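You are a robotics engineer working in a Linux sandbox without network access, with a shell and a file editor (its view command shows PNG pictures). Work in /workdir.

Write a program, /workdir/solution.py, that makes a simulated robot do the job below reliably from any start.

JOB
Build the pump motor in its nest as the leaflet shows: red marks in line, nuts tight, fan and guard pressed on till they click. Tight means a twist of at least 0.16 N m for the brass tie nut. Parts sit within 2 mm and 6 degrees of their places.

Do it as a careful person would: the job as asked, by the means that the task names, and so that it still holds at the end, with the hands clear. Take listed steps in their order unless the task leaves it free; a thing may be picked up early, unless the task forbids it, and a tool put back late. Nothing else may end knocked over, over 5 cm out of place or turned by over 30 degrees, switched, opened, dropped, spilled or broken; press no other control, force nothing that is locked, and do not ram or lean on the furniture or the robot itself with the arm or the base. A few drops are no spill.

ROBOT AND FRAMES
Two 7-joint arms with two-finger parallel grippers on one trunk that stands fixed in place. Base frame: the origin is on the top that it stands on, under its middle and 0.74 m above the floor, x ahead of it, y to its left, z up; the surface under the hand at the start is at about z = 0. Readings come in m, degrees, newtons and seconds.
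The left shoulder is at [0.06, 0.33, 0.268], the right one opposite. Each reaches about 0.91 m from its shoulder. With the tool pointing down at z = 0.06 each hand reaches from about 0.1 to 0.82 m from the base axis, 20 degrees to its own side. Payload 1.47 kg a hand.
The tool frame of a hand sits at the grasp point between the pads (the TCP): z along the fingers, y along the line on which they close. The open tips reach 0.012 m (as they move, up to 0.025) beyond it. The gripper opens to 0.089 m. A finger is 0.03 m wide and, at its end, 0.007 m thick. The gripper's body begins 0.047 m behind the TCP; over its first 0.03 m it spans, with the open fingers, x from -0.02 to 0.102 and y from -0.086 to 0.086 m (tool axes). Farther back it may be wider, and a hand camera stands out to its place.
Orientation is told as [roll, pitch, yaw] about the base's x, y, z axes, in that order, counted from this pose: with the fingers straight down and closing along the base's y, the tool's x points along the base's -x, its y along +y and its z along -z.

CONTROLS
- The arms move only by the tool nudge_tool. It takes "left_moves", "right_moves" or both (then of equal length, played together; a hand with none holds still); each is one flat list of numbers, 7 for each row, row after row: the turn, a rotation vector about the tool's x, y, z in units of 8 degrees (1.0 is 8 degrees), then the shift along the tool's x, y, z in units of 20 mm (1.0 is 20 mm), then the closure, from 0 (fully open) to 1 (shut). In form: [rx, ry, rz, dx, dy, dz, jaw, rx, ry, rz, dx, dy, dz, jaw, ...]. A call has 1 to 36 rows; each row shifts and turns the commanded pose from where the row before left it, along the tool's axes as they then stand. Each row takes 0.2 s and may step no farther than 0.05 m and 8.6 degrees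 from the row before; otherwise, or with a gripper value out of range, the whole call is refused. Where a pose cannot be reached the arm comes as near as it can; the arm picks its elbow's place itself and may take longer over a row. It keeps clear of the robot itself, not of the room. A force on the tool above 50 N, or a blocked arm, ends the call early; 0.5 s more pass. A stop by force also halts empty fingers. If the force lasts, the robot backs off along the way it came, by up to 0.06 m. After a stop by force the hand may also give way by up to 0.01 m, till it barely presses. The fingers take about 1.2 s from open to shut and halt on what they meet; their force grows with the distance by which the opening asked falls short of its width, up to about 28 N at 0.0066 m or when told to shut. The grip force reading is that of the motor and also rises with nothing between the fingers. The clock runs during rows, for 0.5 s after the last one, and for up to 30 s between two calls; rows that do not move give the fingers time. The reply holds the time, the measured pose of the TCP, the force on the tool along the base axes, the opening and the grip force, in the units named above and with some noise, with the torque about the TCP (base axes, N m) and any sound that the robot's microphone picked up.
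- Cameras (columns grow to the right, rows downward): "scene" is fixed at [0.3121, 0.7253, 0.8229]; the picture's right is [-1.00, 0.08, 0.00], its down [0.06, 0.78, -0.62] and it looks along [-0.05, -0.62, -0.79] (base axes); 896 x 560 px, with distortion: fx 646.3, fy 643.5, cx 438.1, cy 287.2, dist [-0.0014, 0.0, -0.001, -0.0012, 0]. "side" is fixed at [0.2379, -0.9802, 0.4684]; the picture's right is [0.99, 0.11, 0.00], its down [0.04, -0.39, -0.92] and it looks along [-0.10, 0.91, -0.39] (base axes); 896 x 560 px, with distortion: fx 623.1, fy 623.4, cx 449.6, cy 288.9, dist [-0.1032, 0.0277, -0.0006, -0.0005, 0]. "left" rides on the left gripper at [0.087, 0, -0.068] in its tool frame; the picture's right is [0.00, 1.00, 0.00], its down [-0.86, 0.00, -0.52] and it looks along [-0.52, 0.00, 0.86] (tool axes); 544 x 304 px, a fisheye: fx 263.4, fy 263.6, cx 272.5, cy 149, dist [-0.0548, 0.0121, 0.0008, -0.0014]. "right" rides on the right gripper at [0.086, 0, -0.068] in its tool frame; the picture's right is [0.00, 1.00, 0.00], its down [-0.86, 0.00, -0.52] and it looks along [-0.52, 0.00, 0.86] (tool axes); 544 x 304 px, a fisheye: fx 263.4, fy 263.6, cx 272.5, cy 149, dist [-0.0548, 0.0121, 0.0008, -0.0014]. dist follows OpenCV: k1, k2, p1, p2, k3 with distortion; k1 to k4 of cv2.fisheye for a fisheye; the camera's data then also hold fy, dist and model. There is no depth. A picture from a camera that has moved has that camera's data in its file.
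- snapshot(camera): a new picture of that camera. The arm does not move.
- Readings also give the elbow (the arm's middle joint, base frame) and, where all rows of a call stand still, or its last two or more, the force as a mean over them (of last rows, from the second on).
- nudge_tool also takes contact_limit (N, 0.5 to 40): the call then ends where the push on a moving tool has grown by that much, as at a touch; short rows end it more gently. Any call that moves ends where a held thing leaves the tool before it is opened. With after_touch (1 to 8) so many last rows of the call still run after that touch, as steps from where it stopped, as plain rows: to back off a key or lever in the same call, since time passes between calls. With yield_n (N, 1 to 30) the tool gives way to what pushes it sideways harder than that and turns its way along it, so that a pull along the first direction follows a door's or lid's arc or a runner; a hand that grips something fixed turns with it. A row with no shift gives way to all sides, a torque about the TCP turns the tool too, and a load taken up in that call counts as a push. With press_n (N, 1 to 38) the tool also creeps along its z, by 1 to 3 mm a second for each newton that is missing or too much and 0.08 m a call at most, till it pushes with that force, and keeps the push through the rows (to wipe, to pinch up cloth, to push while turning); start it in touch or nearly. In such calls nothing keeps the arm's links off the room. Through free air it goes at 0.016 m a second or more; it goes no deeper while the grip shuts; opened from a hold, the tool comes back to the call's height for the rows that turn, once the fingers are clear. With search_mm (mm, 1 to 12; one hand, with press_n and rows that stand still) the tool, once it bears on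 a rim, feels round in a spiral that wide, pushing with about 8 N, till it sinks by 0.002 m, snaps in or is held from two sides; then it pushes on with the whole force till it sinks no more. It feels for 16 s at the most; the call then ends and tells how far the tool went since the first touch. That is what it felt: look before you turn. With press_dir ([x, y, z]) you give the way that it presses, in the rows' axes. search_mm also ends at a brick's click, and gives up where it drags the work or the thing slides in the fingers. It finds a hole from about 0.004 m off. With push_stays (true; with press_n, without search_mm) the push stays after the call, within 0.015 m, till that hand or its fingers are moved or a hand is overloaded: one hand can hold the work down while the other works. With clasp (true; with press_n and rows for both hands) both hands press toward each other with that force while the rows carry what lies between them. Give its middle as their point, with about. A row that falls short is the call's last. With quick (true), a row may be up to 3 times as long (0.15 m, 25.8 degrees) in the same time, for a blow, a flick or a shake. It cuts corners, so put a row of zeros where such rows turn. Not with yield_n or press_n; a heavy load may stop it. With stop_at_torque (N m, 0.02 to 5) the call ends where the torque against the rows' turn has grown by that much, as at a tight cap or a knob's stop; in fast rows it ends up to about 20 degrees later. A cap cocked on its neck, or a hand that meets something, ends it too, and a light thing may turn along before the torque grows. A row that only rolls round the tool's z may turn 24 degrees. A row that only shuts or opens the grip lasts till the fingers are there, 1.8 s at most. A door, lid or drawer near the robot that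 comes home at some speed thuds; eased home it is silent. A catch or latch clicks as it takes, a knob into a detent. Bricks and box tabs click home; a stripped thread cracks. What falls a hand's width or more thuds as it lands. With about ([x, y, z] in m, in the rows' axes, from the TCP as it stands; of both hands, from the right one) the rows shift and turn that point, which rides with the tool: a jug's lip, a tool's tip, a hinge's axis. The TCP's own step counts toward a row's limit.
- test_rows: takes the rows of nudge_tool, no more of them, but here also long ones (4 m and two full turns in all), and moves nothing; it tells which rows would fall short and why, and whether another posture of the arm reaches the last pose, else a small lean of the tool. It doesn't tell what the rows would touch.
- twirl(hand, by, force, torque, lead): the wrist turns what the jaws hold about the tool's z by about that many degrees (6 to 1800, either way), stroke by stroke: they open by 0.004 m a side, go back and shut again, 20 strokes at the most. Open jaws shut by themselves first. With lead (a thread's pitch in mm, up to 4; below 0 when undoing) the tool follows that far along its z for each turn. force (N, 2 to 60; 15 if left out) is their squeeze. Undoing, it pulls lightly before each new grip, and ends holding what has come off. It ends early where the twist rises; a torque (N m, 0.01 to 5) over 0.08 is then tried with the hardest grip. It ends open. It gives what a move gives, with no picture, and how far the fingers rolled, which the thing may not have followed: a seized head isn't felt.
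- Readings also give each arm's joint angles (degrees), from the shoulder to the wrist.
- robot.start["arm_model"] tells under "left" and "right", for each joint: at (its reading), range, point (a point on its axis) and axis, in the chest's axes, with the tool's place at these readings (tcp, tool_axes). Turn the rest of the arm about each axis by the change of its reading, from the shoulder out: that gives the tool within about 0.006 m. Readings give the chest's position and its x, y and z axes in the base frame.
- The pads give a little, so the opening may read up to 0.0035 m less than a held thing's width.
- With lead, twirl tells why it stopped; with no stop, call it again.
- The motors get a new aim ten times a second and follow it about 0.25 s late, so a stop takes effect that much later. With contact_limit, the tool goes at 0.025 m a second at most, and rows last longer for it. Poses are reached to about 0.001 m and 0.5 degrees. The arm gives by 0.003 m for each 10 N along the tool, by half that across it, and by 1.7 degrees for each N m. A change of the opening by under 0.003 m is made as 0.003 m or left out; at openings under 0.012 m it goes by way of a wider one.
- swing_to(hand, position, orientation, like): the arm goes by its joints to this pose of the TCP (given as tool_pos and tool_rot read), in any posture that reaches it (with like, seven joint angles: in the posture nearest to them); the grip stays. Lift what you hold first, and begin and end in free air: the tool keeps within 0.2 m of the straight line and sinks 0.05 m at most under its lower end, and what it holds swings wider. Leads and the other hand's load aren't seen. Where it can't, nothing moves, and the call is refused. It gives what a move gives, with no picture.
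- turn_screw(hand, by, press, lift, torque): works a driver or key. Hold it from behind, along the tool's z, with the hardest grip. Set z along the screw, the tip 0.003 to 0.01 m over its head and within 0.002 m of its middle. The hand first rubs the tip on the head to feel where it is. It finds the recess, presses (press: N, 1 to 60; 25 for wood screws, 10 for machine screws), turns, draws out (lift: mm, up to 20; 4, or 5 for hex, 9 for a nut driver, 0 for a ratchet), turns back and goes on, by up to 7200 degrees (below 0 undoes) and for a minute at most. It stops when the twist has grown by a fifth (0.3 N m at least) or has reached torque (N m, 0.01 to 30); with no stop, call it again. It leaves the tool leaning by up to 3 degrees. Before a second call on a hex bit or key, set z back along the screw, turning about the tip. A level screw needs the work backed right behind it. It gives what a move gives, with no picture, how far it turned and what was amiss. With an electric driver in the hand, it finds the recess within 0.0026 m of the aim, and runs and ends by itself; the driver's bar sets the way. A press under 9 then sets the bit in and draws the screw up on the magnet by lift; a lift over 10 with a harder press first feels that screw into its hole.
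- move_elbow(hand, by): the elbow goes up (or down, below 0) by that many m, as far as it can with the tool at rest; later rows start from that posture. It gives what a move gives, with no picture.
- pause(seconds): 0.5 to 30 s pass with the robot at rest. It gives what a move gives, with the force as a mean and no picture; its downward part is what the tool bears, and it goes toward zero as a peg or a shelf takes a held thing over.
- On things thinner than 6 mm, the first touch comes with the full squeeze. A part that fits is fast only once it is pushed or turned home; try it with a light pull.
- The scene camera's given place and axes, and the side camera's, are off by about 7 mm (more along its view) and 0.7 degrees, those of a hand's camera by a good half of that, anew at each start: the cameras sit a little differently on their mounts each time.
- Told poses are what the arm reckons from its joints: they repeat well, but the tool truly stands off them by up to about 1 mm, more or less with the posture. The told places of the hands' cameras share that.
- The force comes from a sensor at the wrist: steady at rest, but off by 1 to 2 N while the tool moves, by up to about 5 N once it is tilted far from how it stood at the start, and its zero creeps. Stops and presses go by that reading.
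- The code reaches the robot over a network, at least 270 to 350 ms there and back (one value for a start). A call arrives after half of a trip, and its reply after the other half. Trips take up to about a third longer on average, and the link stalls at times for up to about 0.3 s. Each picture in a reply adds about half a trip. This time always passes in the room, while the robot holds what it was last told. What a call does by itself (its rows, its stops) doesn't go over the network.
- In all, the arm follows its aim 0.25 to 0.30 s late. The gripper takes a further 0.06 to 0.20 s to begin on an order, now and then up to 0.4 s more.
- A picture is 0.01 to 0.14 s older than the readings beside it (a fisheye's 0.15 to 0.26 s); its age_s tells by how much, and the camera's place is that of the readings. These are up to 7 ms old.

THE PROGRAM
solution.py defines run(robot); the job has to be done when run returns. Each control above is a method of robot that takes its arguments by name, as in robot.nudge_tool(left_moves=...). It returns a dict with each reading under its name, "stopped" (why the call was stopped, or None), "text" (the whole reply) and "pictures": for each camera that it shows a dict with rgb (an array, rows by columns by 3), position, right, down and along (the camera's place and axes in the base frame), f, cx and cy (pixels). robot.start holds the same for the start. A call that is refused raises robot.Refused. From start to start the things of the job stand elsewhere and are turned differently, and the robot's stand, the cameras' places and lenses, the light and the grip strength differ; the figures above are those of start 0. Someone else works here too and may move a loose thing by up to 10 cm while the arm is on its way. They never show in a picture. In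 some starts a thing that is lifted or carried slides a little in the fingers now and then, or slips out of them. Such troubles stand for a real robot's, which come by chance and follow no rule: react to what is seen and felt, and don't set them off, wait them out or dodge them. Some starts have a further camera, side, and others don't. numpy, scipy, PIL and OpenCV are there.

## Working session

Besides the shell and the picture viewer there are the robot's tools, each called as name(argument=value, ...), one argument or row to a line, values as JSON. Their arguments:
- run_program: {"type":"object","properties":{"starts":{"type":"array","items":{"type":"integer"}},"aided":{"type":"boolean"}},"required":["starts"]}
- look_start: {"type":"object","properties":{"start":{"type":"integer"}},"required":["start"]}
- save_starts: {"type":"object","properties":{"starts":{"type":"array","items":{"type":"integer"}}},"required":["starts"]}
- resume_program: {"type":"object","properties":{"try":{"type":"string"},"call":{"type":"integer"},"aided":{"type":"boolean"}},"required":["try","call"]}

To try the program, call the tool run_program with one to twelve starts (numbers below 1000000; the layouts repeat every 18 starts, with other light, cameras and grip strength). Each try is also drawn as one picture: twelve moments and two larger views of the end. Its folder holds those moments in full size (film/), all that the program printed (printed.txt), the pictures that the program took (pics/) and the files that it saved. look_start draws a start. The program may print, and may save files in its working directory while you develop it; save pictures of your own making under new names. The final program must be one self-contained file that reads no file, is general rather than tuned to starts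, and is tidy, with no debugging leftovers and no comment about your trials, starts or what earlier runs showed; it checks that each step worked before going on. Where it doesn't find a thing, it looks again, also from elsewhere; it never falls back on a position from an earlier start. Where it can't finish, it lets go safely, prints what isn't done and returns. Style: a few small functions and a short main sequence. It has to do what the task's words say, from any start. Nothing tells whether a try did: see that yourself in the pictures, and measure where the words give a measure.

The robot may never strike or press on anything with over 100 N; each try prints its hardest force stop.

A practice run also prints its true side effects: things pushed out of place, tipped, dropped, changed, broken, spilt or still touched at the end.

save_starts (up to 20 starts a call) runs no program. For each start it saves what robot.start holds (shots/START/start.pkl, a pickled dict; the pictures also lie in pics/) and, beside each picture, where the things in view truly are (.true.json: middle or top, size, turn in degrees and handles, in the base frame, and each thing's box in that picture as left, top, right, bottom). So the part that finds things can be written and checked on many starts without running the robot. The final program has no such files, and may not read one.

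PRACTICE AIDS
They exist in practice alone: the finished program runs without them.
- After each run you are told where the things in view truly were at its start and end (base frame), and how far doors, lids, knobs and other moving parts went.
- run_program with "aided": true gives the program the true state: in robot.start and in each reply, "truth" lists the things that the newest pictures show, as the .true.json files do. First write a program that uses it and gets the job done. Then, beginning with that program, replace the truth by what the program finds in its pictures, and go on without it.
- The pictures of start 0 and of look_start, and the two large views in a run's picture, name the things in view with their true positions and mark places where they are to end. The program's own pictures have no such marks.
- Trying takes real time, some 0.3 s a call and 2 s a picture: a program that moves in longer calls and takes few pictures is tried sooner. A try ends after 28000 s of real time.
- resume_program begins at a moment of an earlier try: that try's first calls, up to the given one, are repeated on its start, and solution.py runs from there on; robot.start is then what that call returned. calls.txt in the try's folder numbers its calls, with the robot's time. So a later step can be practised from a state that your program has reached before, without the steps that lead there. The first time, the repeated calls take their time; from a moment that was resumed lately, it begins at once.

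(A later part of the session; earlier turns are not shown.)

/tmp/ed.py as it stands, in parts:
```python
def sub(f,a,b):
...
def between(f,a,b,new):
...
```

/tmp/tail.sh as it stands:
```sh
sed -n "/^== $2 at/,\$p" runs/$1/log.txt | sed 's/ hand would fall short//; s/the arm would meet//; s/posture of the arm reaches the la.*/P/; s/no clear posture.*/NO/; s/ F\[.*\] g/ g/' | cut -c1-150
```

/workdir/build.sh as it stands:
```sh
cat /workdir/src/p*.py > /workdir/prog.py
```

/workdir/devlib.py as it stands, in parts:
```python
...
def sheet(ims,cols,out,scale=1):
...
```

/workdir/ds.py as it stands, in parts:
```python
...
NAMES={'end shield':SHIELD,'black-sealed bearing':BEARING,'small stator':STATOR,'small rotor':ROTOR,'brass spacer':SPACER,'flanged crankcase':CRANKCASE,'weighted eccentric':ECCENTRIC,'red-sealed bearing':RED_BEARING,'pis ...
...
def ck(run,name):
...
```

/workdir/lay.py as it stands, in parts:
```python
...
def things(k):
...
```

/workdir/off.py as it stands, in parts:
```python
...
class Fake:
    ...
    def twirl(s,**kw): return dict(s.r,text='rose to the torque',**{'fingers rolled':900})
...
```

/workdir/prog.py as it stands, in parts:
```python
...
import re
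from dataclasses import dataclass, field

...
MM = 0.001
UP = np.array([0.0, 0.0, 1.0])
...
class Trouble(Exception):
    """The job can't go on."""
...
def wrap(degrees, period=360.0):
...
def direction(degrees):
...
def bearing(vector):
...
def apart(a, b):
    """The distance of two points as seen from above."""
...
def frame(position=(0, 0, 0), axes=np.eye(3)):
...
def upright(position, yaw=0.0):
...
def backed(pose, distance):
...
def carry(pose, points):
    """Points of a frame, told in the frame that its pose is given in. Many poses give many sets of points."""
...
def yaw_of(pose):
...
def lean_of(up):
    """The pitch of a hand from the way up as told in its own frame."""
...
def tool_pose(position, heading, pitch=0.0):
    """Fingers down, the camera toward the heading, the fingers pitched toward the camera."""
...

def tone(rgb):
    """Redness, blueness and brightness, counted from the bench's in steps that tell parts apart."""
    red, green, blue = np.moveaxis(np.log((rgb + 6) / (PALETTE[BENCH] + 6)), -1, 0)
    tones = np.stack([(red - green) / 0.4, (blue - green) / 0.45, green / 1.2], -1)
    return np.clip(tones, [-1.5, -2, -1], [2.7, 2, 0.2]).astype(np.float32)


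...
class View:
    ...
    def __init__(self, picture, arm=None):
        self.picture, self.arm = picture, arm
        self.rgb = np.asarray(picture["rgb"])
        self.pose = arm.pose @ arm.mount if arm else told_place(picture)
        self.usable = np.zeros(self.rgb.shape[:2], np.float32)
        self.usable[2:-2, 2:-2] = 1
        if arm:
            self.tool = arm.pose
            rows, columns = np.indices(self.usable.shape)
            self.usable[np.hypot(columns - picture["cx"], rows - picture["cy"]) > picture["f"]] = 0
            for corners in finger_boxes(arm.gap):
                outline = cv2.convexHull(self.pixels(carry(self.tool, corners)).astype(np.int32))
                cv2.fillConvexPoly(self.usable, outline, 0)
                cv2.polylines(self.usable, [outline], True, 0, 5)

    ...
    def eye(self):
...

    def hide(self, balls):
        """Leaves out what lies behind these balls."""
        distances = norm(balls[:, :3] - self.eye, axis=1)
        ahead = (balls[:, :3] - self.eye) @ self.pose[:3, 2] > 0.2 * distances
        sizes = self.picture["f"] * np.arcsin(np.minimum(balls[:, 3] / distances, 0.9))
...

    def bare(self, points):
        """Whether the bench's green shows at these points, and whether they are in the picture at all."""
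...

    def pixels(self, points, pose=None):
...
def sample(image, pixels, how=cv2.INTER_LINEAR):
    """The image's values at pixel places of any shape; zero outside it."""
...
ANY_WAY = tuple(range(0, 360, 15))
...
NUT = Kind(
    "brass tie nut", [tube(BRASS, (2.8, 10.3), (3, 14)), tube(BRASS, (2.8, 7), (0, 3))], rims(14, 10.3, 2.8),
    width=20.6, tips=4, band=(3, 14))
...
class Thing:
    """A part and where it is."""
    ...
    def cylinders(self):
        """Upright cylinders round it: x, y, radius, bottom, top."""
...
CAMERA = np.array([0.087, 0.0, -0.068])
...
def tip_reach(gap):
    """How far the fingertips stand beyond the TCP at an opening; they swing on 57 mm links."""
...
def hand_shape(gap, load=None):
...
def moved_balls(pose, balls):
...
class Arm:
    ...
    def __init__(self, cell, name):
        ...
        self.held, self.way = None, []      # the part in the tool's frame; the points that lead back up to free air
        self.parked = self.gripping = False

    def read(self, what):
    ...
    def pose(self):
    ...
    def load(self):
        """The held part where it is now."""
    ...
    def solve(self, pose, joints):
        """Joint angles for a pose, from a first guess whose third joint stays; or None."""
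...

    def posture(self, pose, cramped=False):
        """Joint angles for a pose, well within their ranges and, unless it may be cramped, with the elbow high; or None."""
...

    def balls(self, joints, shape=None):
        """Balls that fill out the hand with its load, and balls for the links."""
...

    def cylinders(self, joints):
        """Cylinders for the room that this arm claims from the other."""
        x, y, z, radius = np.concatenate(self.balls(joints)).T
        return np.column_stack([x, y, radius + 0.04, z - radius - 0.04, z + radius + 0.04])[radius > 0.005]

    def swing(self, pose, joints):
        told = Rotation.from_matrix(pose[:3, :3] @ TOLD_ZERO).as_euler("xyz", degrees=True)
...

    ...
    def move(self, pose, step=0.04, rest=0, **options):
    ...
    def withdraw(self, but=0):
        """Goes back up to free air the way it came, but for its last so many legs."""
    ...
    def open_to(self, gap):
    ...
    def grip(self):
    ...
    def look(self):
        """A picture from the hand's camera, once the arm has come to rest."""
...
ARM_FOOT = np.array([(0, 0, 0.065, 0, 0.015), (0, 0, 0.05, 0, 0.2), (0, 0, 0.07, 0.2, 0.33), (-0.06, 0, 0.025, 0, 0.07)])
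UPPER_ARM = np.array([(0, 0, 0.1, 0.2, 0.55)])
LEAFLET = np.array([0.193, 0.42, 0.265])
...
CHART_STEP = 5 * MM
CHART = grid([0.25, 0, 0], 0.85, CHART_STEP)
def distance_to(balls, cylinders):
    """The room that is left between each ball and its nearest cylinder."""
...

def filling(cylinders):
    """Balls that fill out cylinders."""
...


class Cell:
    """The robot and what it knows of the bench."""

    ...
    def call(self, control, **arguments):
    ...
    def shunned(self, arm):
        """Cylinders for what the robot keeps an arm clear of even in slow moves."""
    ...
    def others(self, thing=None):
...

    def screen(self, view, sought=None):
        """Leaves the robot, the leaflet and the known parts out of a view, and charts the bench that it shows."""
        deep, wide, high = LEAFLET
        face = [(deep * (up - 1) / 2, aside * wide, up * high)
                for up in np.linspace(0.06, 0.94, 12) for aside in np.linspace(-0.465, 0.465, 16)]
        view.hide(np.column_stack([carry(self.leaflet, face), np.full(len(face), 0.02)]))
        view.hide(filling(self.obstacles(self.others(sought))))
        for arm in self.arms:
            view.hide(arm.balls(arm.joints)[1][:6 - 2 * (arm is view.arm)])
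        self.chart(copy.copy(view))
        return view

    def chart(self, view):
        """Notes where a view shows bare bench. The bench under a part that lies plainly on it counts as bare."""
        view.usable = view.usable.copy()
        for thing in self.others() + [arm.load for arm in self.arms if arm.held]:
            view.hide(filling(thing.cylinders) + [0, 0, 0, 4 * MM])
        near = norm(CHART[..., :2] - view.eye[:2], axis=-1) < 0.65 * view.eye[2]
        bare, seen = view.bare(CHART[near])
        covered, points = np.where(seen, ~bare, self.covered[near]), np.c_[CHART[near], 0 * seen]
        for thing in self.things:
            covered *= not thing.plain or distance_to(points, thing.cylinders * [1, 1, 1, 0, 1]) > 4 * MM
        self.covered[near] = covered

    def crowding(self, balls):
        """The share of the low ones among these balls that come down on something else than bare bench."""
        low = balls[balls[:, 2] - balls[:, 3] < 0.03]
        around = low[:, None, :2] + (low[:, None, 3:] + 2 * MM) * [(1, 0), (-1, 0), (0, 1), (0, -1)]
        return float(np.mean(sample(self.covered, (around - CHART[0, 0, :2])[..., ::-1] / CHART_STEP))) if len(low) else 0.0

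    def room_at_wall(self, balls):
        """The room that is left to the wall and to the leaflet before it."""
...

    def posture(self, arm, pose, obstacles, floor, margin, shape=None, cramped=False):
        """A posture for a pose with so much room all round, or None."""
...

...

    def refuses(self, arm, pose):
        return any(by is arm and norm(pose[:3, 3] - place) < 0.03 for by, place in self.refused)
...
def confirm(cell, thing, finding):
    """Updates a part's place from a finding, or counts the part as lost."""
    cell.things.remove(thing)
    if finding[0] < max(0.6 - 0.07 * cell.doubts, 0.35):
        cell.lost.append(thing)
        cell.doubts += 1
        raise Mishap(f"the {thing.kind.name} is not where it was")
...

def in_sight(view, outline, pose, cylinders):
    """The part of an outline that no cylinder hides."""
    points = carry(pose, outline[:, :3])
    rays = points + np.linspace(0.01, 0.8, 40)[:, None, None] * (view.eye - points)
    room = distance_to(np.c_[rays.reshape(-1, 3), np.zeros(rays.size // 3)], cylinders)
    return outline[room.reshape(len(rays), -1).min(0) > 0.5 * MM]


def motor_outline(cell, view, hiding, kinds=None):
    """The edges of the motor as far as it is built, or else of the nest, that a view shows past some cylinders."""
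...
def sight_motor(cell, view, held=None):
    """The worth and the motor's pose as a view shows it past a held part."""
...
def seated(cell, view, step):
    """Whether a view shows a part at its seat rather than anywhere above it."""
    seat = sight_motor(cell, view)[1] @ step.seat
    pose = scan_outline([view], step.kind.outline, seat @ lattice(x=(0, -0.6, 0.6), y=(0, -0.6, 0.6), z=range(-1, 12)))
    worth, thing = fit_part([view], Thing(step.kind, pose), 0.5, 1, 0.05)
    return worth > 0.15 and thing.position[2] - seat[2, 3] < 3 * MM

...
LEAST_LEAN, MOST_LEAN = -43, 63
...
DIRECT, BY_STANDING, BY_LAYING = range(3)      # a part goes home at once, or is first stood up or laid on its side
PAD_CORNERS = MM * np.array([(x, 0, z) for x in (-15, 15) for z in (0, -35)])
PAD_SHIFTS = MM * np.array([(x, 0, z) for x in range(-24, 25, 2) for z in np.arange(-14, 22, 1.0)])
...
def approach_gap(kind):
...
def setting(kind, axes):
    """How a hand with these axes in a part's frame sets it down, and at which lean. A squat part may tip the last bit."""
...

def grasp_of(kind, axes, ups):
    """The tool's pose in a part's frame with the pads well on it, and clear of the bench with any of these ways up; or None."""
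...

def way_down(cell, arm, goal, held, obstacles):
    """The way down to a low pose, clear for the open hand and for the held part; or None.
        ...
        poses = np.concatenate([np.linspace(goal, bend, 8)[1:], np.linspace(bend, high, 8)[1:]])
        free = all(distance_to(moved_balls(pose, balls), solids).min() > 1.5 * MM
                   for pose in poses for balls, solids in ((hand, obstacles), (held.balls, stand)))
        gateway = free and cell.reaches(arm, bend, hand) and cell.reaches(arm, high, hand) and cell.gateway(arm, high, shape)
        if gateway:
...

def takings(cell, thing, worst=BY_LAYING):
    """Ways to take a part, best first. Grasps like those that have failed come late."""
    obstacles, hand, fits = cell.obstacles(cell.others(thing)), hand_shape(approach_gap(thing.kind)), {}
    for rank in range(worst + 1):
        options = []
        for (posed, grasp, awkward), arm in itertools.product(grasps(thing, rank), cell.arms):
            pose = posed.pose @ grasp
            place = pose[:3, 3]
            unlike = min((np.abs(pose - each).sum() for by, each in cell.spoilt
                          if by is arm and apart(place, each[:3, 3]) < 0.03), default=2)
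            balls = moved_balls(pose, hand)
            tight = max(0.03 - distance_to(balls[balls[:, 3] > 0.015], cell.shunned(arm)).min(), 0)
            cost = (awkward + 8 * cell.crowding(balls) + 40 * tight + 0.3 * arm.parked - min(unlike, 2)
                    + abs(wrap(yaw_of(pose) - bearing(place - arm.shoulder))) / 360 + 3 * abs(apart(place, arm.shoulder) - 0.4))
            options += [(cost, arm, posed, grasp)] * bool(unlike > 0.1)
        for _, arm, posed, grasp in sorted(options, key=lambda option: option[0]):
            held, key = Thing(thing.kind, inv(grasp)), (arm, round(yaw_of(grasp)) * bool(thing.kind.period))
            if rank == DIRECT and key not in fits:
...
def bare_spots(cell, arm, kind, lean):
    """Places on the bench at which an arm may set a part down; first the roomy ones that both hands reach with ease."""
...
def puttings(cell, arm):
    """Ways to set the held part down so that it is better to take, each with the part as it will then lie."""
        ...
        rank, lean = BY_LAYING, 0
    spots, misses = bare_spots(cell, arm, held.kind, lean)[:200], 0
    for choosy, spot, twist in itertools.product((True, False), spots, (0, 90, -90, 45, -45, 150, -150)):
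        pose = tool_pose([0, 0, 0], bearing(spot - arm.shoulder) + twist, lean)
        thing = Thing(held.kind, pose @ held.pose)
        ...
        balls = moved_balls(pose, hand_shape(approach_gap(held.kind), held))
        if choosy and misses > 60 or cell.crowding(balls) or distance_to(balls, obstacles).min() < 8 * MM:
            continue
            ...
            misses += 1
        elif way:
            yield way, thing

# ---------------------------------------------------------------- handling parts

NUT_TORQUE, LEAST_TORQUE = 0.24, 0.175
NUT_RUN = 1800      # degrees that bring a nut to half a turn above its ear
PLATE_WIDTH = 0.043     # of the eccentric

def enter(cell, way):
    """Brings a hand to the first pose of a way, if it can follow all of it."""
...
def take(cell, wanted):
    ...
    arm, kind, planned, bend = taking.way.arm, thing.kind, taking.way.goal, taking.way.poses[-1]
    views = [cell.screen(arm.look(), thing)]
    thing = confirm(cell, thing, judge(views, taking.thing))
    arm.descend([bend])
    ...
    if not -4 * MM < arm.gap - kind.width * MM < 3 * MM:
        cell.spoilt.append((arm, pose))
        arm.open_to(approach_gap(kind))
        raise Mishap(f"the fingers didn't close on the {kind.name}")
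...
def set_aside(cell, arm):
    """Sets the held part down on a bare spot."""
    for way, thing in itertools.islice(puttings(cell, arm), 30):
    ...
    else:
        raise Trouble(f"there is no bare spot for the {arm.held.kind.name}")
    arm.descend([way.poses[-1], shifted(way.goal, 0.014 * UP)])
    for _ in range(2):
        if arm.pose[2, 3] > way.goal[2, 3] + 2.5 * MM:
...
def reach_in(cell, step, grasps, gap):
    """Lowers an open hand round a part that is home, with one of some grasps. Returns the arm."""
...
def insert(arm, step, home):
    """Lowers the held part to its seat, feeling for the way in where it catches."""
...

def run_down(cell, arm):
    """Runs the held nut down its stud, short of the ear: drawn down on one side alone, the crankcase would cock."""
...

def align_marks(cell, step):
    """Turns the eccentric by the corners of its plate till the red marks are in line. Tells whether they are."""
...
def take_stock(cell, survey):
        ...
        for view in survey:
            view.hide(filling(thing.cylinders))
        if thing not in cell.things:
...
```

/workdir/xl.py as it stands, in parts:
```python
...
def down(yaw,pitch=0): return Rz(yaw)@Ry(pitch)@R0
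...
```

```bash
cd /workdir; python - <<'E'
import re,glob
for f in sorted(glob.glob('runs/019_*/log.txt')):
    L=open(f).read().split('\n'); q=None
    for i,l in enumerate(L):
        m=re.search(r'swing .* r\[\S+ \S+ (\S+)\].* q\[(.*?)\]',l)
        if m: q=m[2]; y0=float(m[1])
        if ' twirl ' in l and f[14:16] in('76','79','85','87'):
            y=float(re.search(r'r\[\S+ \S+ (\S+)\]',l)[1]); yp=float(re.search(r'r\[\S+ \S+ (\S+)\]',L[i-1])[1]); dt=float(l.split()[1])-float(L[i-1].split()[1])
            print(f[14:16],l.split()[3],l.split()[4],re.search(r'p\[(.*?)\]',l)[1],'q',q.split()[0],q.split()[-1],'yaw',yp,'->',y,f'{dt:.0f}s',l[l.index('fingers')+16:][:70])
E
```

```text
76 r by=1800 248.4 91.7 111.5 q 66 -12 yaw -102.7 -> 87.1 62s 1070.0 | strokes: 7
76 r by=730.0 248.3 90.9 109.2 q 66 -12 yaw 87.1 -> -103.4 59s 730.0 | strokes: 6
76 r by=1800 159.9 90.3 109.9 q 77 -1 yaw -104.1 -> 105.5 62s 1050.0 | strokes: 7
76 r by=750.0 159.9 90.2 108.4 q 77 -1 yaw 105.5 -> -104.7 58s 750.0 | strokes: 6
76 r by=900 248.5 88.4 105.5 q 62 -11 yaw -104.7 -> -148.2 38s 454.0 | strokes: 5 | stopped: the twist at the wrist rose to the torqu
76 r by=900 160.2 91.9 106.0 q 78 2 yaw -106.8 -> 159.2 30s 255.0 | strokes: 4 | stopped: it turns too hard, or the strokes slip, 
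79 r by=1800 297.7 -159.6 110.3 q 34 -11 yaw -133.3 -> 16.2 62s 1110.0 | strokes: 7
79 r by=690.0 298.3 -159.4 107.8 q 34 -11 yaw 16.2 -> 45.5 48s 690.0 | strokes: 5
79 r by=1800 209.7 -158.2 109.2 q 48 2 yaw -135.7 -> 23.4 62s 1100.0 | strokes: 7
79 r by=700.0 210.0 -157.6 107.1 q 48 2 yaw 23.4 -> 42.9 49s 700.0 | strokes: 5
79 r by=900 298.4 -161.6 105.8 q 34 -11 yaw -137.7 -> 175.5 37s 443.0 | strokes: 5 | stopped: the twist at the wrist rose to the torqu
79 r by=900 210.6 -158.0 106.6 q 50 7 yaw -137.5 -> 165.4 28s 218.0 | strokes: 4 | stopped: it turns too hard, or the strokes slip, 
85 l by=1800 311.3 170.3 110.1 q 32 3 yaw 152.8 -> -57.5 62s 1110.0 | strokes: 7
85 l by=690.0 311.3 170.9 108.3 q 32 3 yaw -57.5 -> -28.3 50s 690.0 | strokes: 5
85 l by=1800 248.6 233.5 110.2 q 27 0 yaw 152.7 -> -58.1 63s 1110.0 | strokes: 7
85 l by=690.0 248.7 232.7 108.3 q 27 0 yaw -58.1 -> -28.8 50s 690.0 | strokes: 5
85 l by=900 309.8 170.4 106.1 q 32 5 yaw 150.0 -> 96.1 38s 432.0 | strokes: 5 | stopped: the twist at the wrist rose to the torqu
85 l by=900 249.7 234.7 106.4 q 26 -4 yaw 149.8 -> 54.6 30s 235.0 | strokes: 4 | stopped: it turns too hard, or the strokes slip, 
87 r by=1800 248.5 -209.6 110.0 q 30 -15 yaw -135.5 -> 24.3 62s 1100.0 | strokes: 7
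87 r by=700.0 249.2 -209.0 107.0 q 30 -15 yaw 24.3 -> 44.0 50s 700.0 | strokes: 5
87 r by=1800 162.2 -206.5 114.5 q 63 48 yaw -165.7 -> 73.2 45s 171.0 | strokes: 8 | stopped: the arm has no room for the strokes
87 r by=900 248.1 -211.0 103.6 q 29 -15 yaw -136.4 -> 145.4 59s 612.0 | strokes: 7 | stopped: the twist at the wrist rose to the torqu
87 r by=900 160.6 -207.8 108.1 q 63 49 yaw -167.6 -> 85.3 41s 109.0 | strokes: 7 | stopped: the arm has no room for the strokes
87 r by=900 160.6 -208.2 107.4 q 62 50 yaw -167.4 -> 84.6 32s 67.0 | strokes: 6 | stopped: the arm has no room for the strokes
87 r by=900 161.6 -207.6 108.9 q 62 50 yaw -165.6 -> 82.3 42s 109.0 | strokes: 7 | stopped: the arm has no room for the strokes
87 r by=900 161.2 -208.2 108.5 q 37 -52 yaw -91.3 -> 115.2 61s 293.0 | strokes: 9
87 r by=900 161.4 -207.5 107.3 q 63 49 yaw -167.7 -> 107.7 42s 79.0 | strokes: 7 | stopped: the twist at the wrist rose to the torque
```

```bash
cd /workdir; sh /tmp/tail.sh 019_start74 s5 | tail -12 | cut -c1-220; cat > /tmp/t5.py <<'E'
import sys; sys.path.insert(0,'/workdir')
from ds import *
import re,time
cell=ck('019_start74','end'); start=pickle.load(open('runs/019_start74/my/start.pkl','rb'))
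f=sorted(glob.glob('runs/019_start74/my/0*.pkl'))[-1]; cell.reading=pickle.load(open(f,'rb'))['read']
arm=[a for a in cell.arms if a.held][0]; print(arm.name,arm.shoulder,cell.nest[:2,3],yaw_of(cell.nest),arm.pose[:3,3])
print(setting(arm.held.kind,arm.held.pose[:3,:3].T),inv(arm.held.pose).round(3))
rank,lean=setting(arm.held.kind,arm.held.pose[:3,:3].T)
S=bare_spots(cell,arm,arm.held.kind,lean); print(len(S),S[:5])
t=time.time(); print([ (w.goal[:3,3].round(2)) for w,th in itertools.islice(puttings(cell,arm),3)],time.time()-t)
im=np.dstack([cell.covered*160]*3).astype(np.uint8)
for s in S[:200]:
    i,j=np.round((s-CHART[0,0])[:2]/CHART_STEP).astype(int); im[i,j]=(255,0,0)
for p in [a.shoulder for a in cell.arms]+[cell.nest[:3,3]]+[t.centre for t in cell.things]:
    i,j=np.round((p-CHART[0,0])[:2]/CHART_STEP).astype(int); cv2.circle(im,(j,i),2,(0,255,255),-1)
sheet([im[::-1,::-1]],1,'v/a.png',2)
E
python /tmp/t5.py
```

```text
left [0.06   0.3299 0.2681] [0.2794 0.2018] -45.28871835685593 [0.1987 0.1725 0.0998]
(1, 0.08820784737341332) [[-0.004  1.     0.003 -0.009]
 [ 1.     0.004  0.002 -0.   ]
 [ 0.002  0.003 -1.     0.033]
 [ 0.     0.     0.     1.   ]]
907 [[ 0.26 -0.15  0.  ]
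 [ 0.26 -0.07  0.  ]
 [ 0.26 -0.17  0.  ]
 [ 0.24 -0.17  0.  ]
 [ 0.26 -0.13  0.  ]]
[array([ 0.27, -0.15,  0.03]), array([ 0.26, -0.14,  0.03]), array([ 0.26, -0.16,  0.03])] 0.12326931953430176
```

```bash
cd /workdir; grep -n "OVER\|PRINT\|TAKEN\|^==" runs/019_start74/log.txt | cut -c1-150| head -20; tail -42 runs/019_start74/log.txt | cut -c1-250 | head -36
```

```text
40:== stock at call 36 cpu 6
181:OVER black left rank 1 lean -20 heading -30 crowd 0.0
195:TAKEN left black [188.9 254.6 131.3] y-0 t0 ERR -0.1,0.6,0.3
212:OVER crank left rank 0 lean 0 heading -43 crowd 0.44
225:TAKEN left crank [193.4 166.2 132.8] y-132 t0 ERR 0.4,-0.1,-0.2 y-0.4
226:PRINT STOPPED there is no bare spot for the crankcase 0
227:== end at call 183 cpu 51
228:PRINT The hands are not clear: there is no bare spot for the crankcase.
151 snap left takeblack
CONFIRM 1.41 black [155.4 274.2 0.0] y-0 t0 ERR -0.6,0.2,0.0
152 295.2 nudge l contact=5 p[152.3 276.6 40.3] r[0.2 -19.9 149.9] F[0.2 0.4 -0.2] g41.6  
153 296.9 nudge l contact=5 p[152.9 276.9 30.9] r[-0.1 -20.2 150.5] F[-0.3 0.4 -0.2] g41.6  
154 298.8 nudge l  p[153.0 276.8 31.1] r[-0.1 -20.2 150.5] F[0.01 0.53 0.25] g25.7  
155 301.0 nudge l  p[152.5 276.2 60.8] r[-0.1 -20.2 150.6] F[-0.2 0.5 -0.4] g25.7  
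156 303.3 nudge l  p[153.4 276.5 163.3] r[-0.2 -20.2 150.5] F[0.3 0.4 -0.6] g25.7  
157 304.9 nudge l  p[186.2 256.1 162.3] r[-0.1 -20.3 150.5] F[0.1 0.1 -0.4] g25.7  
TAKEN left black [188.9 254.6 131.3] y-0 t0 ERR -0.1,0.6,0.3
158 306.1 swing r  p[342.0 -227.5 380.1] r[-0.1 0.0 -69.9] F[0.1 -0.6 0.3] g88.8 q[22 -33 -1 122 -1 91 -89] 
159 test every row is in reach
160 309.0 swing l  p[277.3 8.0 163.6] r[0.1 -20.4 -145.5] F[-0.2 0.4 -0.7] g25.7 q[46 -8 0 138 25 56 66] 
161 test every row is in reach
162 310.4 nudge l  p[277.7 8.0 163.7] r[0.1 -20.4 -145.5] F[0.03 0.47 -0.57] g25.7  
163 snap left asideblack
164 316.0 nudge l contact=10 p[277.8 8.0 60.5] r[0.1 -20.0 -145.4] F[0.2 0.4 -0.5] g25.7  
165 317.7 nudge l contact=10 p[277.8 8.5 45.4] r[0.1 -20.0 -145.4] F[0.2 0.5 -0.6] g25.7  
166 323.0 nudge l contact=3 p[276.8 8.2 30.7] r[0.0 -20.4 -145.4] F[0.0 0.2 0.1] g25.7  stopped in row 23 (left hand): the force on the tool changed by as much as was asked; the commanded pose now lies on the row's line, as far along as the tool got
167 324.5 nudge l  p[276.9 8.2 30.7] r[0.0 -20.4 -145.4] F[0.14 0.4 -0.2] g41.6  
168 325.8 nudge l  p[278.0 8.0 60.7] r[-0.4 -20.3 -145.2] F[0.0 0.0 -0.2] g41.6  
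169 328.1 nudge l  p[277.7 8.5 164.2] r[-0.3 -20.3 -145.3] F[0.1 0.3 -0.3] g41.6  
170 330.1 nudge l  p[277.7 8.5 163.7] r[-0.4 -20.4 -145.3] F[0.08 0.41 -0.5] g88.4  
171 test every row is in reach
172 332.7 swing l  p[198.8 172.2 165.7] r[0.0 0.2 137.6] F[0.4 0.1 0.1] g88.4 q[48 -56 1 169 1 66 6] 
173 test every row is in reach
OVER crank left rank 0 lean 0 heading -43 crowd 0.44
174 334.1 nudge l  p[198.8 172.2 165.6] r[0.0 0.1 137.7] F[0.28 0.24 -0.12] g88.4  
175 snap left takecrank
CONFIRM 1.29 crank [192.5 165.4 0.4] y-132 t0 ERR -0.5,0.1,0.4 y-0.4
176 338.4 nudge l contact=10 p[198.8 172.4 99.7] r[-0.1 -0.1 137.2] F[0.1 0.3 -0.2] g88.4  
177 339.5 nudge l  p[198.7 172.5 99.8] r[-0.1 -0.1 137.2] F[0.03 0.05 -0.24] g88.4  
178 snap left takecrank
CONFIRM 1.19 crank [192.8 165.7 0.0] y-132 t0 ERR -0.2,0.4,0.0 y-0.4
179 343.6 nudge l contact=5 p[199.0 172.4 43.6] r[-0.1 -0.1 137.2] F[0.0 0.3 -0.2] g88.4  
180 345.5 nudge l contact=5 p[199.1 172.0 33.1] r[-0.1 -0.1 137.7] F[-0.1 0.3 -0.1] g88.4  
181 347.4 nudge l  p[198.7 171.9 33.5] r[0.2 0.1 137.8] F[-0.07 0.53 0.47] g79.9  
```

```bash
cd /workdir; cat > /tmp/t6.py <<'E'
import sys; sys.path.insert(0,'/workdir')
from ds import *
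def lim(core,az,lean,z,gap=0.02):
    for r in np.arange(0.13,0.04,-0.001):
        P=backed(tool_pose(r*direction(az)+z*UP,az,lean),0.025)
        if distance_to(moved_balls(P,hand_shape(gap)),core).min()<R: return round(r*1e3)
for R,core in [(0.072,[(0.016,0,0,.06,.06),(-.025,0,0,.06,.06),(0,0,0,.06,.27)]),(0.073,[(0.016,0,0,.06,.06),(-.025,0,0,.06,.06),(0,0,0,.06,.12)]),(0.073,[(0.016,0,0,.06,.06),(-.025,0,0,.06,.06)])]:
    core=np.array(core,float); print(R,len(core))
    for gap in (0.02,0.04):
        print({az:[lim(core,az,l,z,gap) for l,z in((-35,.011),(-25,.008),(-20,.007))] for az in (0,30,60,90,120,150)})
E
python /tmp/t6.py; cat runs/020_start{9,27,45,63}/log.txt | grep foot | cut -c1-150; python - <<'E'
import sys; sys.path.insert(0,'/workdir')
from ds import *
for k in range(18):
    for t in things(k):
        if t['name'] in NAMES:
            for s in (0.33,-0.33):
                d=np.array(t['centre'][:2])-[0.06,s]
                if norm(d)<0.125: print(k,t['name'],'L' if s>0 else 'R',round(norm(d)*1e3),round(bearing(d)))
            if norm(t['centre'][:2])<0.125: print(k,t['name'],'mast',round(norm(t['centre'][:2])*1e3),round(bearing(t['centre'])))
E
```

```text
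0.072 3
{0: [86, 86, 94], 30: [85, 85, 94], 60: [80, 83, 94], 90: [72, 83, 94], 120: [84, 84, 94], 150: [93, 93, 95]}
{0: [83, 84, 94], 30: [84, 84, 94], 60: [79, 83, 94], 90: [72, 83, 94], 120: [84, 84, 94], 150: [92, 93, 94]}
0.073 3
{0: [88, 88, 94], 30: [87, 86, 94], 60: [81, 83, 94], 90: [73, 83, 94], 120: [85, 85, 94], 150: [95, 95, 96]}
{0: [85, 85, 94], 30: [85, 85, 94], 60: [80, 83, 94], 90: [73, 83, 94], 120: [85, 85, 94], 150: [94, 94, 95]}
0.073 2
{0: [88, 88, 89], 30: [87, 86, 88], 60: [81, 81, 82], 90: [73, 73, 74], 120: [85, 85, 86], 150: [95, 95, 96]}
{0: [85, 85, 86], 30: [85, 85, 86], 60: [80, 80, 82], 90: [73, 73, 74], 120: [85, 85, 87], 150: [94, 94, 95]}
foot left az -0.0 ['86b', '96b', '96b', '85b', '80b'] p-20 89b p-25 87joint 4 at i
foot left az 30.0 ['84b', '95b', '95b', '86b', '83b'] p-20 89b p-25 86joint 4 at i
foot left az 60.0 ['79b', '89b', '89b', '84b', '80b'] p-20 86b p-25 85joint 4 at i
foot left az 90.0 ['72b', '82b', '82b', '79b', '75b'] p-20 82b p-25 72b
foot left az 120.0 ['83b', '93b', '93b', '78b', '75b'] p-20 91b p-25 84b
foot left az 150.0 ['93b', '103b', '103b', '83b', '80b'] p-20 96b p-25 94b
foot right az 0.0 ['88b', '98b', '98b', '86b', '83b'] p-20 91b p-25 89b
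foot right az -30.0 ['86b', '96b', '96b', '86b', '80b'] p-20 89b p-25 87joint 4 at i
foot right az -60.0 ['79b', '89b', '89b', '84b', '80b'] p-20 86b p-25 84b
foot right az -90.0 ['69b', '80b', '80b', '78b', '75b'] p-20 81b p-25 71b
foot right az -120.0 ['83b', '93b', '92b', '78b', '75b'] p-20 91b p-25 84joint 4 at i
foot right az -150.0 ['93b', '103b', '103b', '83b', '80b'] p-20 96b p-25 94b
foot left az -15.0 ['88b', '98b', '97b', '85b', '79b'] p-20 90b p-25 89b
foot left az -45.0 ['84b', '94b', '94b', '82b', '78b'] p-20 87b p-25 85b
foot left az -75.0 ['76b', '86b', '86b', '77b', '78b'] p-20 79b p-25 84b
foot left az -125.0 ['88b', '98b', '98b', '84b', '84b'] p-20 90b p-25 89b
foot left az -150.0 ['96b', '106b', '106b', '86b', '84b'] p-20 102joint 1, 4 a p-25 97b
foot right az 15.0 ['88b', '97b', '97b', '85b', '80b'] p-20 91b p-25 89b
foot right az 45.0 ['84b', '93b', '93b', '81b', '75b'] p-20 87b p-25 85joint 4 at i
foot right az 75.0 ['76b', '86b', '86b', '76b', '75b'] p-20 79b p-25 84b
foot right az 125.0 ['88b', '98b', '98b', '85b', '84b'] p-20 91b p-25 89b
foot right az 150.0 ['94b', '104b', '105b', '86b', '85b'] p-20 109b p-25 96b
0 brass spacer L 121 27
0 brass tie nut R 95 108
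1 small rotor R 114 75
2 black-sealed bearing L 111 -30
2 blue collar mast 106 54
3 brass tie nut L 91 19
4 brass spacer L 103 105
4 blue collar R 122 0
4 brass tie nut mast 120 40
7 small rotor mast 88 26
7 blue collar R 98 20
8 brass tie nut R 110 32
9 black-sealed bearing L 116 -48
10 small stator mast 115 -30
10 brass spacer mast 79 -123
10 white fan L 108 -37
11 brass tie nut L 91 -107
12 small stator L 118 -20
13 brass spacer L 120 24
13 weighted eccentric mast 121 94
13 red-sealed bearing mast 98 -167
13 brass tie nut L 123 -34
14 black-sealed bearing L 79 -94
15 weighted eccentric R 123 21
15 brass tie nut R 104 -126
15 four-legged guard L 112 -78
16 small rotor mast 107 -146
16 brass spacer mast 96 152
16 white fan R 125 68
16 four-legged guard mast 119 101
```

```bash
cd /workdir; cp -r src src_old4; cat ed.py; cat > /tmp/e1.py <<'E'
import sys; sys.path.insert(0,'/workdir')
from ed import *
# masks
between('p1','    def hide(self, balls):','    def bare(self','''    def silhouette(self, points):
        return cv2.convexHull(np.round(self.pixels(points)).astype(np.int32))

    def hide(self, cylinders, margin=2 * MM):
        """Leaves out what lies behind some upright cylinders."""
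        for x, y, radius, bottom, top in cylinders:
            for ends in itertools.pairwise(np.linspace(bottom, top + margin, 2 + int((top - bottom) / 0.04))):
                points = np.concatenate([(radius + margin) * CIRCLE + (x, y, z) for z in ends])
                if np.any((points - self.eye) @ self.pose[:3, 2] > 0.4 * norm(points - self.eye, axis=1)):
                    cv2.fillConvexPoly(self.usable, self.silhouette(points), 0)

''')
sub('p1','''                outline = cv2.convexHull(self.pixels(carry(self.tool, corners)).astype(np.int32))
''','''                outline = self.silhouette(carry(self.tool, corners))
''')
sub('p1','''

def tone(rgb):''','''CIRCLE = np.array([direction(degrees) for degrees in range(0, 360, 20)])


def tone(rgb):''')
between('p5','def filling(cylinders):','class Cell:','''def around(balls):
    """Cylinders round balls."""
    x, y, z, radius = balls.T
    return np.column_stack([x, y, radius, z - radius, z + radius])


def visible(points, eye, cylinders):
    """Which of some points no cylinder hides from an eye."""
    rays = points + np.linspace(0.01, 0.8, 40)[:, None, None] * (eye - points)
    room = distance_to(np.c_[rays.reshape(-1, 3), np.zeros(rays.size // 3)], cylinders)
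    return room.reshape(len(rays), -1).min(0) > 0.5 * MM


''')
between('p5','    def screen(self, view, sought=None):','        near = norm(CHART','''    def screen(self, view, sought=None):
        """Leaves the robot, the leaflet and the known parts out of a view, but not a sought part before them."""
        deep, wide, high = LEAFLET
        face = [(deep * (up - 1) / 2, aside * wide, up * high)
                for up in np.linspace(0.06, 0.94, 12) for aside in np.linspace(-0.465, 0.465, 16)]
        links = [arm.balls(arm.joints)[1][:6 - 2 * (arm is view.arm)] * [1, 1, 1, 0.85] for arm in self.arms]
        balls = np.concatenate([np.column_stack([carry(self.leaflet, face), np.full(len(face), 0.016)]), *links])
        solids, whole = self.obstacles(self.others(sought)), view.usable.copy()
        view.hide(np.concatenate([around(balls), solids]))
        self.chart(copy.copy(view))
        shown = sought.balls[visible(sought.balls[:, :3], view.eye, solids), :3] if sought else []
        if len(shown):
            halo = (shown[:, None] + 2 * MM * CIRCLE).reshape(-1, 3)
            view.usable = np.maximum(view.usable, whole * cv2.fillConvexPoly(0 * whole, view.silhouette(halo), 1))
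        return view

    def chart(self, view):
        """Notes where a view shows bare bench. The bench under a part that lies plainly on it counts as bare."""
        view.usable = view.usable.copy()
        for thing in self.others() + [arm.load for arm in self.arms if arm.held]:
            view.hide(thing.cylinders, 6 * MM)
''')
sub('p5','''        around = low[:, None, :2] + (low[:, None, 3:] + 2 * MM) * [(1, 0), (-1, 0), (0, 1), (0, -1)]
        return float(np.mean(sample(self.covered, (around - CHART[0, 0, :2])[..., ::-1] / CHART_STEP))) if len(low) else 0.0
''','''        rims = low[:, None, :2] + (low[:, None, 3:] + 2 * MM) * [(1, 0), (-1, 0), (0, 1), (0, -1)]
        return float(np.mean(sample(self.covered, (rims - CHART[0, 0, :2])[..., ::-1] / CHART_STEP))) if len(low) else 0.0
''')
between('p6','def in_sight(view','def motor_outline','''def in_sight(view, outline, pose, cylinders):
    """The part of an outline that no cylinder hides."""
    return outline[visible(carry(pose, outline[:, :3]), view.eye, cylinders)]


''')
sub('p8','view.hide(filling(thing.cylinders))','view.hide(thing.cylinders, 5 * MM)')
between('p4','        x, y, z, radius = np.concatenate(self.balls(joints)).T','    def swing(self','''        balls = np.concatenate(self.balls(joints))
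        return around(balls[balls[:, 3] > 0.005] + [0, 0, 0, 0.04])

''')
# cramped
between('p4','    def posture(self, pose, cramped=False):','    def balls(self, joints','''    def posture(self, pose, swivels=(0, 25, -25), leaning=-68):
        """Joint angles for a pose, well within their ranges and with the upper arm leaning back no more than so; or None."""
        if norm(carry(pose, [0, 0, -0.247]) - self.shoulder) > 0.71:
            return None
        toward, sense = bearing(pose[:3, 3] - self.shoulder), np.sign(self.axes[0, 2])
        roll = sense * wrap(toward - yaw_of(pose))
        for swivel in swivels:
            joints = self.solve(pose, np.array([sense * toward - swivel, 0, swivel, 120, 0, 60, roll]))
            if joints is not None:
                spare = np.minimum(joints - self.limits[:, 0], self.limits[:, 1] - joints)
                if np.all(spare > [5, 5, 5, 0.5 if swivel else 2, 75, 5, 10]) and joints[1] > leaning and joints[3] > 42:
                    return joints
        return None

''')
between('p5','    def posture(self, arm, pose, obstacles','    def refuses(','''    def posture(self, arm, pose, obstacles, floor, margin, shape=None, **options):
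        """A posture for a pose with so much room all round, or None."""
        if distance_to(moved_balls(pose, arm.shape if shape is None else shape), obstacles).min() < margin:
            return None
        joints = arm.posture(pose, **options)
        return joints if joints is not None and self.room(arm, joints, obstacles, floor, shape) >= margin else None

    def reaches(self, arm, pose, shape):
        """Whether an arm can creep to a pose. Folded to its limit, it swings its elbow aside, which needs room all round."""
        swivels = (0, 25, -25, 50, -50, 75, -75) if self.room_at_wall(np.array([[*arm.shoulder, 0.36]])) > 0 else (0,)
        return self.posture(arm, pose, self.shunned(arm), -5 * MM, 0, shape, swivels=swivels, leaning=-110) is not None

    def room_at_feet(self, balls):
        """The room that is left to the zones round the arms' feet that the robot doesn't let a finger into."""
        return min(distance_to(balls, FOOT_CORES + [*arm.shoulder[:2], 0, 0, 0]).min() for arm in self.arms) - 0.073

''')
sub('p5','''UPPER_ARM =''','''FOOT_CORES = np.array([(0.016, 0, 0, 0.06, 0.06), (-0.025, 0, 0, 0.06, 0.06)])
UPPER_ARM =''')
# shallow grasps
between('p7','def grasp_of(','def way_down(','''def grasp_of(kind, axes, ups, least=None):
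    """The tool's pose in a part's frame with the pads on it, and clear of the bench with any of these ways up; or None.

    The pads lie well on the part or, if a least cover is given, reach no farther ahead than that takes."""
    reach = tip_reach(kind.width * MM)
    if axes[2, 2] < -0.999:
        return backed(frame(np.array([kind.middle, 0, kind.tips]) * MM, axes), reach)
    line = np.array([(kind.middle, 0, z) for z in np.arange(kind.band[0] + 0.5, kind.band[1])]) * MM
    tips = line[min(len(line) // 2, 18)] + PAD_SHIFTS @ axes.T
    corners = tips[:, None] + PAD_CORNERS @ axes.T
    clear = corners[..., 2].min(1) > (kind.ledge + 1.4) * MM
    for up in ups:
        clear &= (corners @ up).min(1) > np.min(kind.skin @ up) + 1.4 * MM
    x, _, z = np.moveaxis((line - tips[:, None]) @ axes, -1, 0) / MM
    cover = np.clip(np.min([15 - np.abs(x), -z, z + 30], 0), 0, 6).sum(1)
    clear &= cover >= (least or max(5, 0.6 * np.max(clear * cover)))
    costs = tips @ (axes[:, 2] - ups[0] * (ups[0] @ axes[:, 2])) if least else 30 * norm(PAD_SHIFTS, axis=1) - cover
    hand, solid = hand_shape(approach_gap(kind)), Thing(kind, frame())
    for index in sorted(np.flatnonzero(clear), key=costs.__getitem__):
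        grasp = backed(frame(tips[index], axes), reach)
        if distance_to(moved_balls(grasp, hand[hand[:, 3] > 0.01]), solid.cylinders).min() > 1.5 * MM:
            return grasp
    return None


def grasps(thing, rank, hemmed):
    """The grasps of one rank that a hand can get at a part as it lies: the part, the grasp and how awkward it is.

    For a part that is hemmed in, there are more of them, and shallow ones too."""
    kind, depths = thing.kind, ((None, 0), (14, 0.3), (4, 0.9))[:3 if hemmed and rank > DIRECT else 1]
    pitches = range(-180, 180, 10 if kind.headings is ANY_WAY and not hemmed else 5)
    for thing, heading, pitch in itertools.product([thing, thing.flipped][:1 + kind.reversible], kind.headings, pitches):
        axes = tool_pose([0, 0, 0], heading, pitch)[:3, :3]
        up, (result, lean) = thing.pose[2, :3] @ axes, setting(kind, axes)
        suits = thing.plain and pitch == 0 if rank == DIRECT else result == rank
        if suits and LEAST_LEAN < lean_of(up) < MOST_LEAN and abs(up[1]) < (0.7 if pitch == 0 else 0.14):
            for least, shallow in depths:
                grasp = grasp_of(kind, axes, [axes @ up, axes @ tool_pose([0, 0, 0], 0, lean)[2, :3]], least)
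                if grasp is not None:
                    yield thing, grasp, abs(lean_of(up)) / 40 + abs(lean) / 40 + abs(up[1]) + shallow


''')
sub('p7','''        free = all(distance_to(moved_balls(pose, balls), solids).min() > 1.5 * MM
                   for pose in poses for balls, solids in ((hand, obstacles), (held.balls, stand)))
''','''        free = (all(distance_to(moved_balls(pose, balls), solids).min() > 1.5 * MM
                    for pose in poses for balls, solids in ((hand, obstacles), (held.balls, stand)))
                and all(visible(carry(goal, held.balls[::3, :3]), carry(pose, CAMERA), stand).mean() > 0.7 for pose in (high, bend)))
''')
between('p7','def takings(','        for _, arm, posed, grasp in sorted','''def takings(cell, thing, worst=BY_LAYING):
    """Ways to take a part, best first. A grasp comes late if a like one has failed, and not at all if two have."""
    obstacles, hand, fits = cell.obstacles(cell.others(thing)), hand_shape(approach_gap(thing.kind)), {}
    hemmed = distance_to(thing.balls, cell.obstacles()).min() < 0.04
    for rank in range(worst + 1):
        options = []
        for (posed, grasp, awkward), arm in itertools.product(grasps(thing, rank, hemmed), cell.arms):
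            pose = posed.pose @ grasp
            place, balls = pose[:3, 3], moved_balls(pose, hand)
            blame = sum(max(2 - np.abs(pose - each).sum(), 0) for by, each in cell.spoilt
                        if by is arm and apart(place, each[:3, 3]) < 0.03)
            room, reach = cell.room_at_feet(balls), apart(place, arm.shoulder)
            tight = max(0.03 - distance_to(balls[balls[:, 3] > 0.015], cell.shunned(arm)).min(), 0) + 5 * max(4 * MM - room, 0)
            cost = (awkward + blame + 8 * cell.crowding(balls) + 40 * tight + 0.3 * arm.parked
                    + abs(wrap(yaw_of(pose) - bearing(place - arm.shoulder))) / 360 + 3 * abs(reach - 0.4) + 5 * max(0.2 - reach, 0))
            options += [(cost, arm, posed, grasp)] * bool(blame < 3.6 and room > -2 * MM)
''')
sub('p7','''    spots, misses = bare_spots(cell, arm, held.kind, lean)[:200], 0
    for choosy, spot, twist in itertools.product((True, False), spots, (0, 90, -90, 45, -45, 150, -150)):
''','''    spots, misses, offered = bare_spots(cell, arm, held.kind, lean)[:400], 0, []
    for choosy, spot, twist in itertools.product((True, False), spots, (0, 90, -90, 45, -45, 150, -150)):
        if choosy and misses > 60 or sum(apart(spot, each) < 0.05 for each in offered) >= 2:
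            continue
''')
sub('p7','if choosy and misses > 60 or cell.crowding(balls) or','if cell.crowding(balls) or')
sub('p7','''        elif way:
            yield way, thing''','''        elif way:
            offered.append(spot)
            yield way, thing''')
# take / set aside
sub('p8','''    views = [cell.screen(arm.look(), thing)]
''','''    cell.spoilt.append((arm, planned))
    views = [cell.screen(arm.look(), thing)]
''')
sub('p8','''        cell.spoilt.append((arm, pose))
''','')
sub('p8','''    cell.things.remove(thing)
    arm.held = Thing(kind, held)
''','''    cell.things.remove(thing)
    cell.spoilt.pop()
    arm.held, arm.source = Thing(kind, held), replace(taking.way, goal=arm.pose)
''')
sub('p0','import dataclass, field','import dataclass, field, replace')
sub('p4','''        self.parked = self.gripping = False
''','''        self.source = None                  # the way by which the held part was taken
        self.parked = self.gripping = False
''')
sub('p8','''    """Sets the held part down on a bare spot."""''','''    """Sets the held part down on a bare spot, or else where it came from."""''')
sub('p8','''    else:
        raise Trouble(f"there is no bare spot for the {arm.held.kind.name}")
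''','''    else:
        way, thing = arm.source, Thing(arm.held.kind, arm.source.goal @ arm.held.pose)
        arm.withdraw()
        if not enter(cell, way):
            raise Trouble(f"there is no spot for the {thing.kind.name}")
''')
# nuts
between('p8','def run_down(','def align_marks(','''def stroke_nut(arm, start, degrees):
    """Turns a nut in short strokes about a pose of the hand. Tells whether it became tight."""
    for count in range(round(degrees / 120)):
        arm.open_to(NUT.width * MM + 0.008)
        arm.move(start @ upright([0, 0, count * PITCH / 3], -60))
        arm.grip()
        if arm.move(start @ upright([0, 0, (count + 1) * PITCH / 3], 60), stop_at_torque=LEAST_TORQUE + 0.01)["stopped"]:
            return True
    return False


def screw_on(cell, arm, degrees, **options):
    """Turns the nut between the fingers, by short strokes where the arm has no room to twirl. Tells whether it became tight."""
    start, arm.held, text = arm.pose, None, "no room" * bool(arm.joints[3] > FOLDED_ELBOW)
    while degrees > 30 and not text:
        reply = cell.call("twirl", hand=arm.name, by=degrees, force=15, lead=PITCH / MM, **options)
        degrees, text = degrees - max(abs(reply["fingers rolled"]), 100), reply["text"].partition("stopped")[2]
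    reached = re.search(r"at about ([\\d.]+) N m", text)
    if "no room" in text:
        tight = stroke_nut(arm, start, degrees)
    else:
        tight = float(reached[1]) > LEAST_TORQUE if reached else "rose to the torque" in text
    arm.open_to(NUT.width * MM + 0.01)
    return tight


def tighten(cell, step):
    """Tightens a nut that has been run down. Tells whether it is tight."""
    arm = reach_in(cell, step, [grasp_of(NUT, tool_pose([0, 0, 0], 0)[:3, :3], [])], approach_gap(NUT))
    tight = screw_on(cell, arm, 900, torque=NUT_TORQUE)
    arm.withdraw()
    return tight


''')
sub('p8','run_down(cell, arm)','screw_on(cell, arm, NUT_RUN)')
sub('p8','''NUT_TORQUE, LEAST_TORQUE = 0.24, 0.175
NUT_RUN = 1800      # degrees that bring a nut to half a turn above its ear
''','''NUT_TORQUE, LEAST_TORQUE = 0.24, 0.165
PITCH = 1 * MM
NUT_RUN = 1800          # degrees that stop a nut short of its ear; drawn down on one side alone, the crankcase would cock
FOLDED_ELBOW = 177      # degrees beyond which the robot can't twirl
''')
# seated
sub('p6','''rather than anywhere above it''','''rather than well above it''')
sub('p6','seat[2, 3] < 3 * MM','seat[2, 3] < 7 * MM')
sub('p6','''    seat = sight_motor(cell, view)[1] @ step.seat
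''','''    if view is None:
        return False
    seat = sight_motor(cell, view)[1] @ step.seat
''')
E
python /tmp/e1.py && sh build.sh; grep -n "seated" prog.py
```

```text
def sub(f,a,b):
    f='/workdir/src/'+[x for x in __import__('os').listdir('/workdir/src') if x.startswith(f)][0]
    s=open(f).read(); assert s.count(a)==1,(f,s.count(a),a); open(f,'w').write(s.replace(a,b,1))
def between(f,a,b,new):
    f='/workdir/src/'+[x for x in __import__('os').listdir('/workdir/src') if x.startswith(f)][0]
    s=open(f).read(); i=s.index(a); j=s.index(b,i) if b else len(s); open(f,'w').write(s[:i]+new+s[j:])
1369:def seated(cell, view, step):
1839:    if not seated(cell, cell.shown, step):
```

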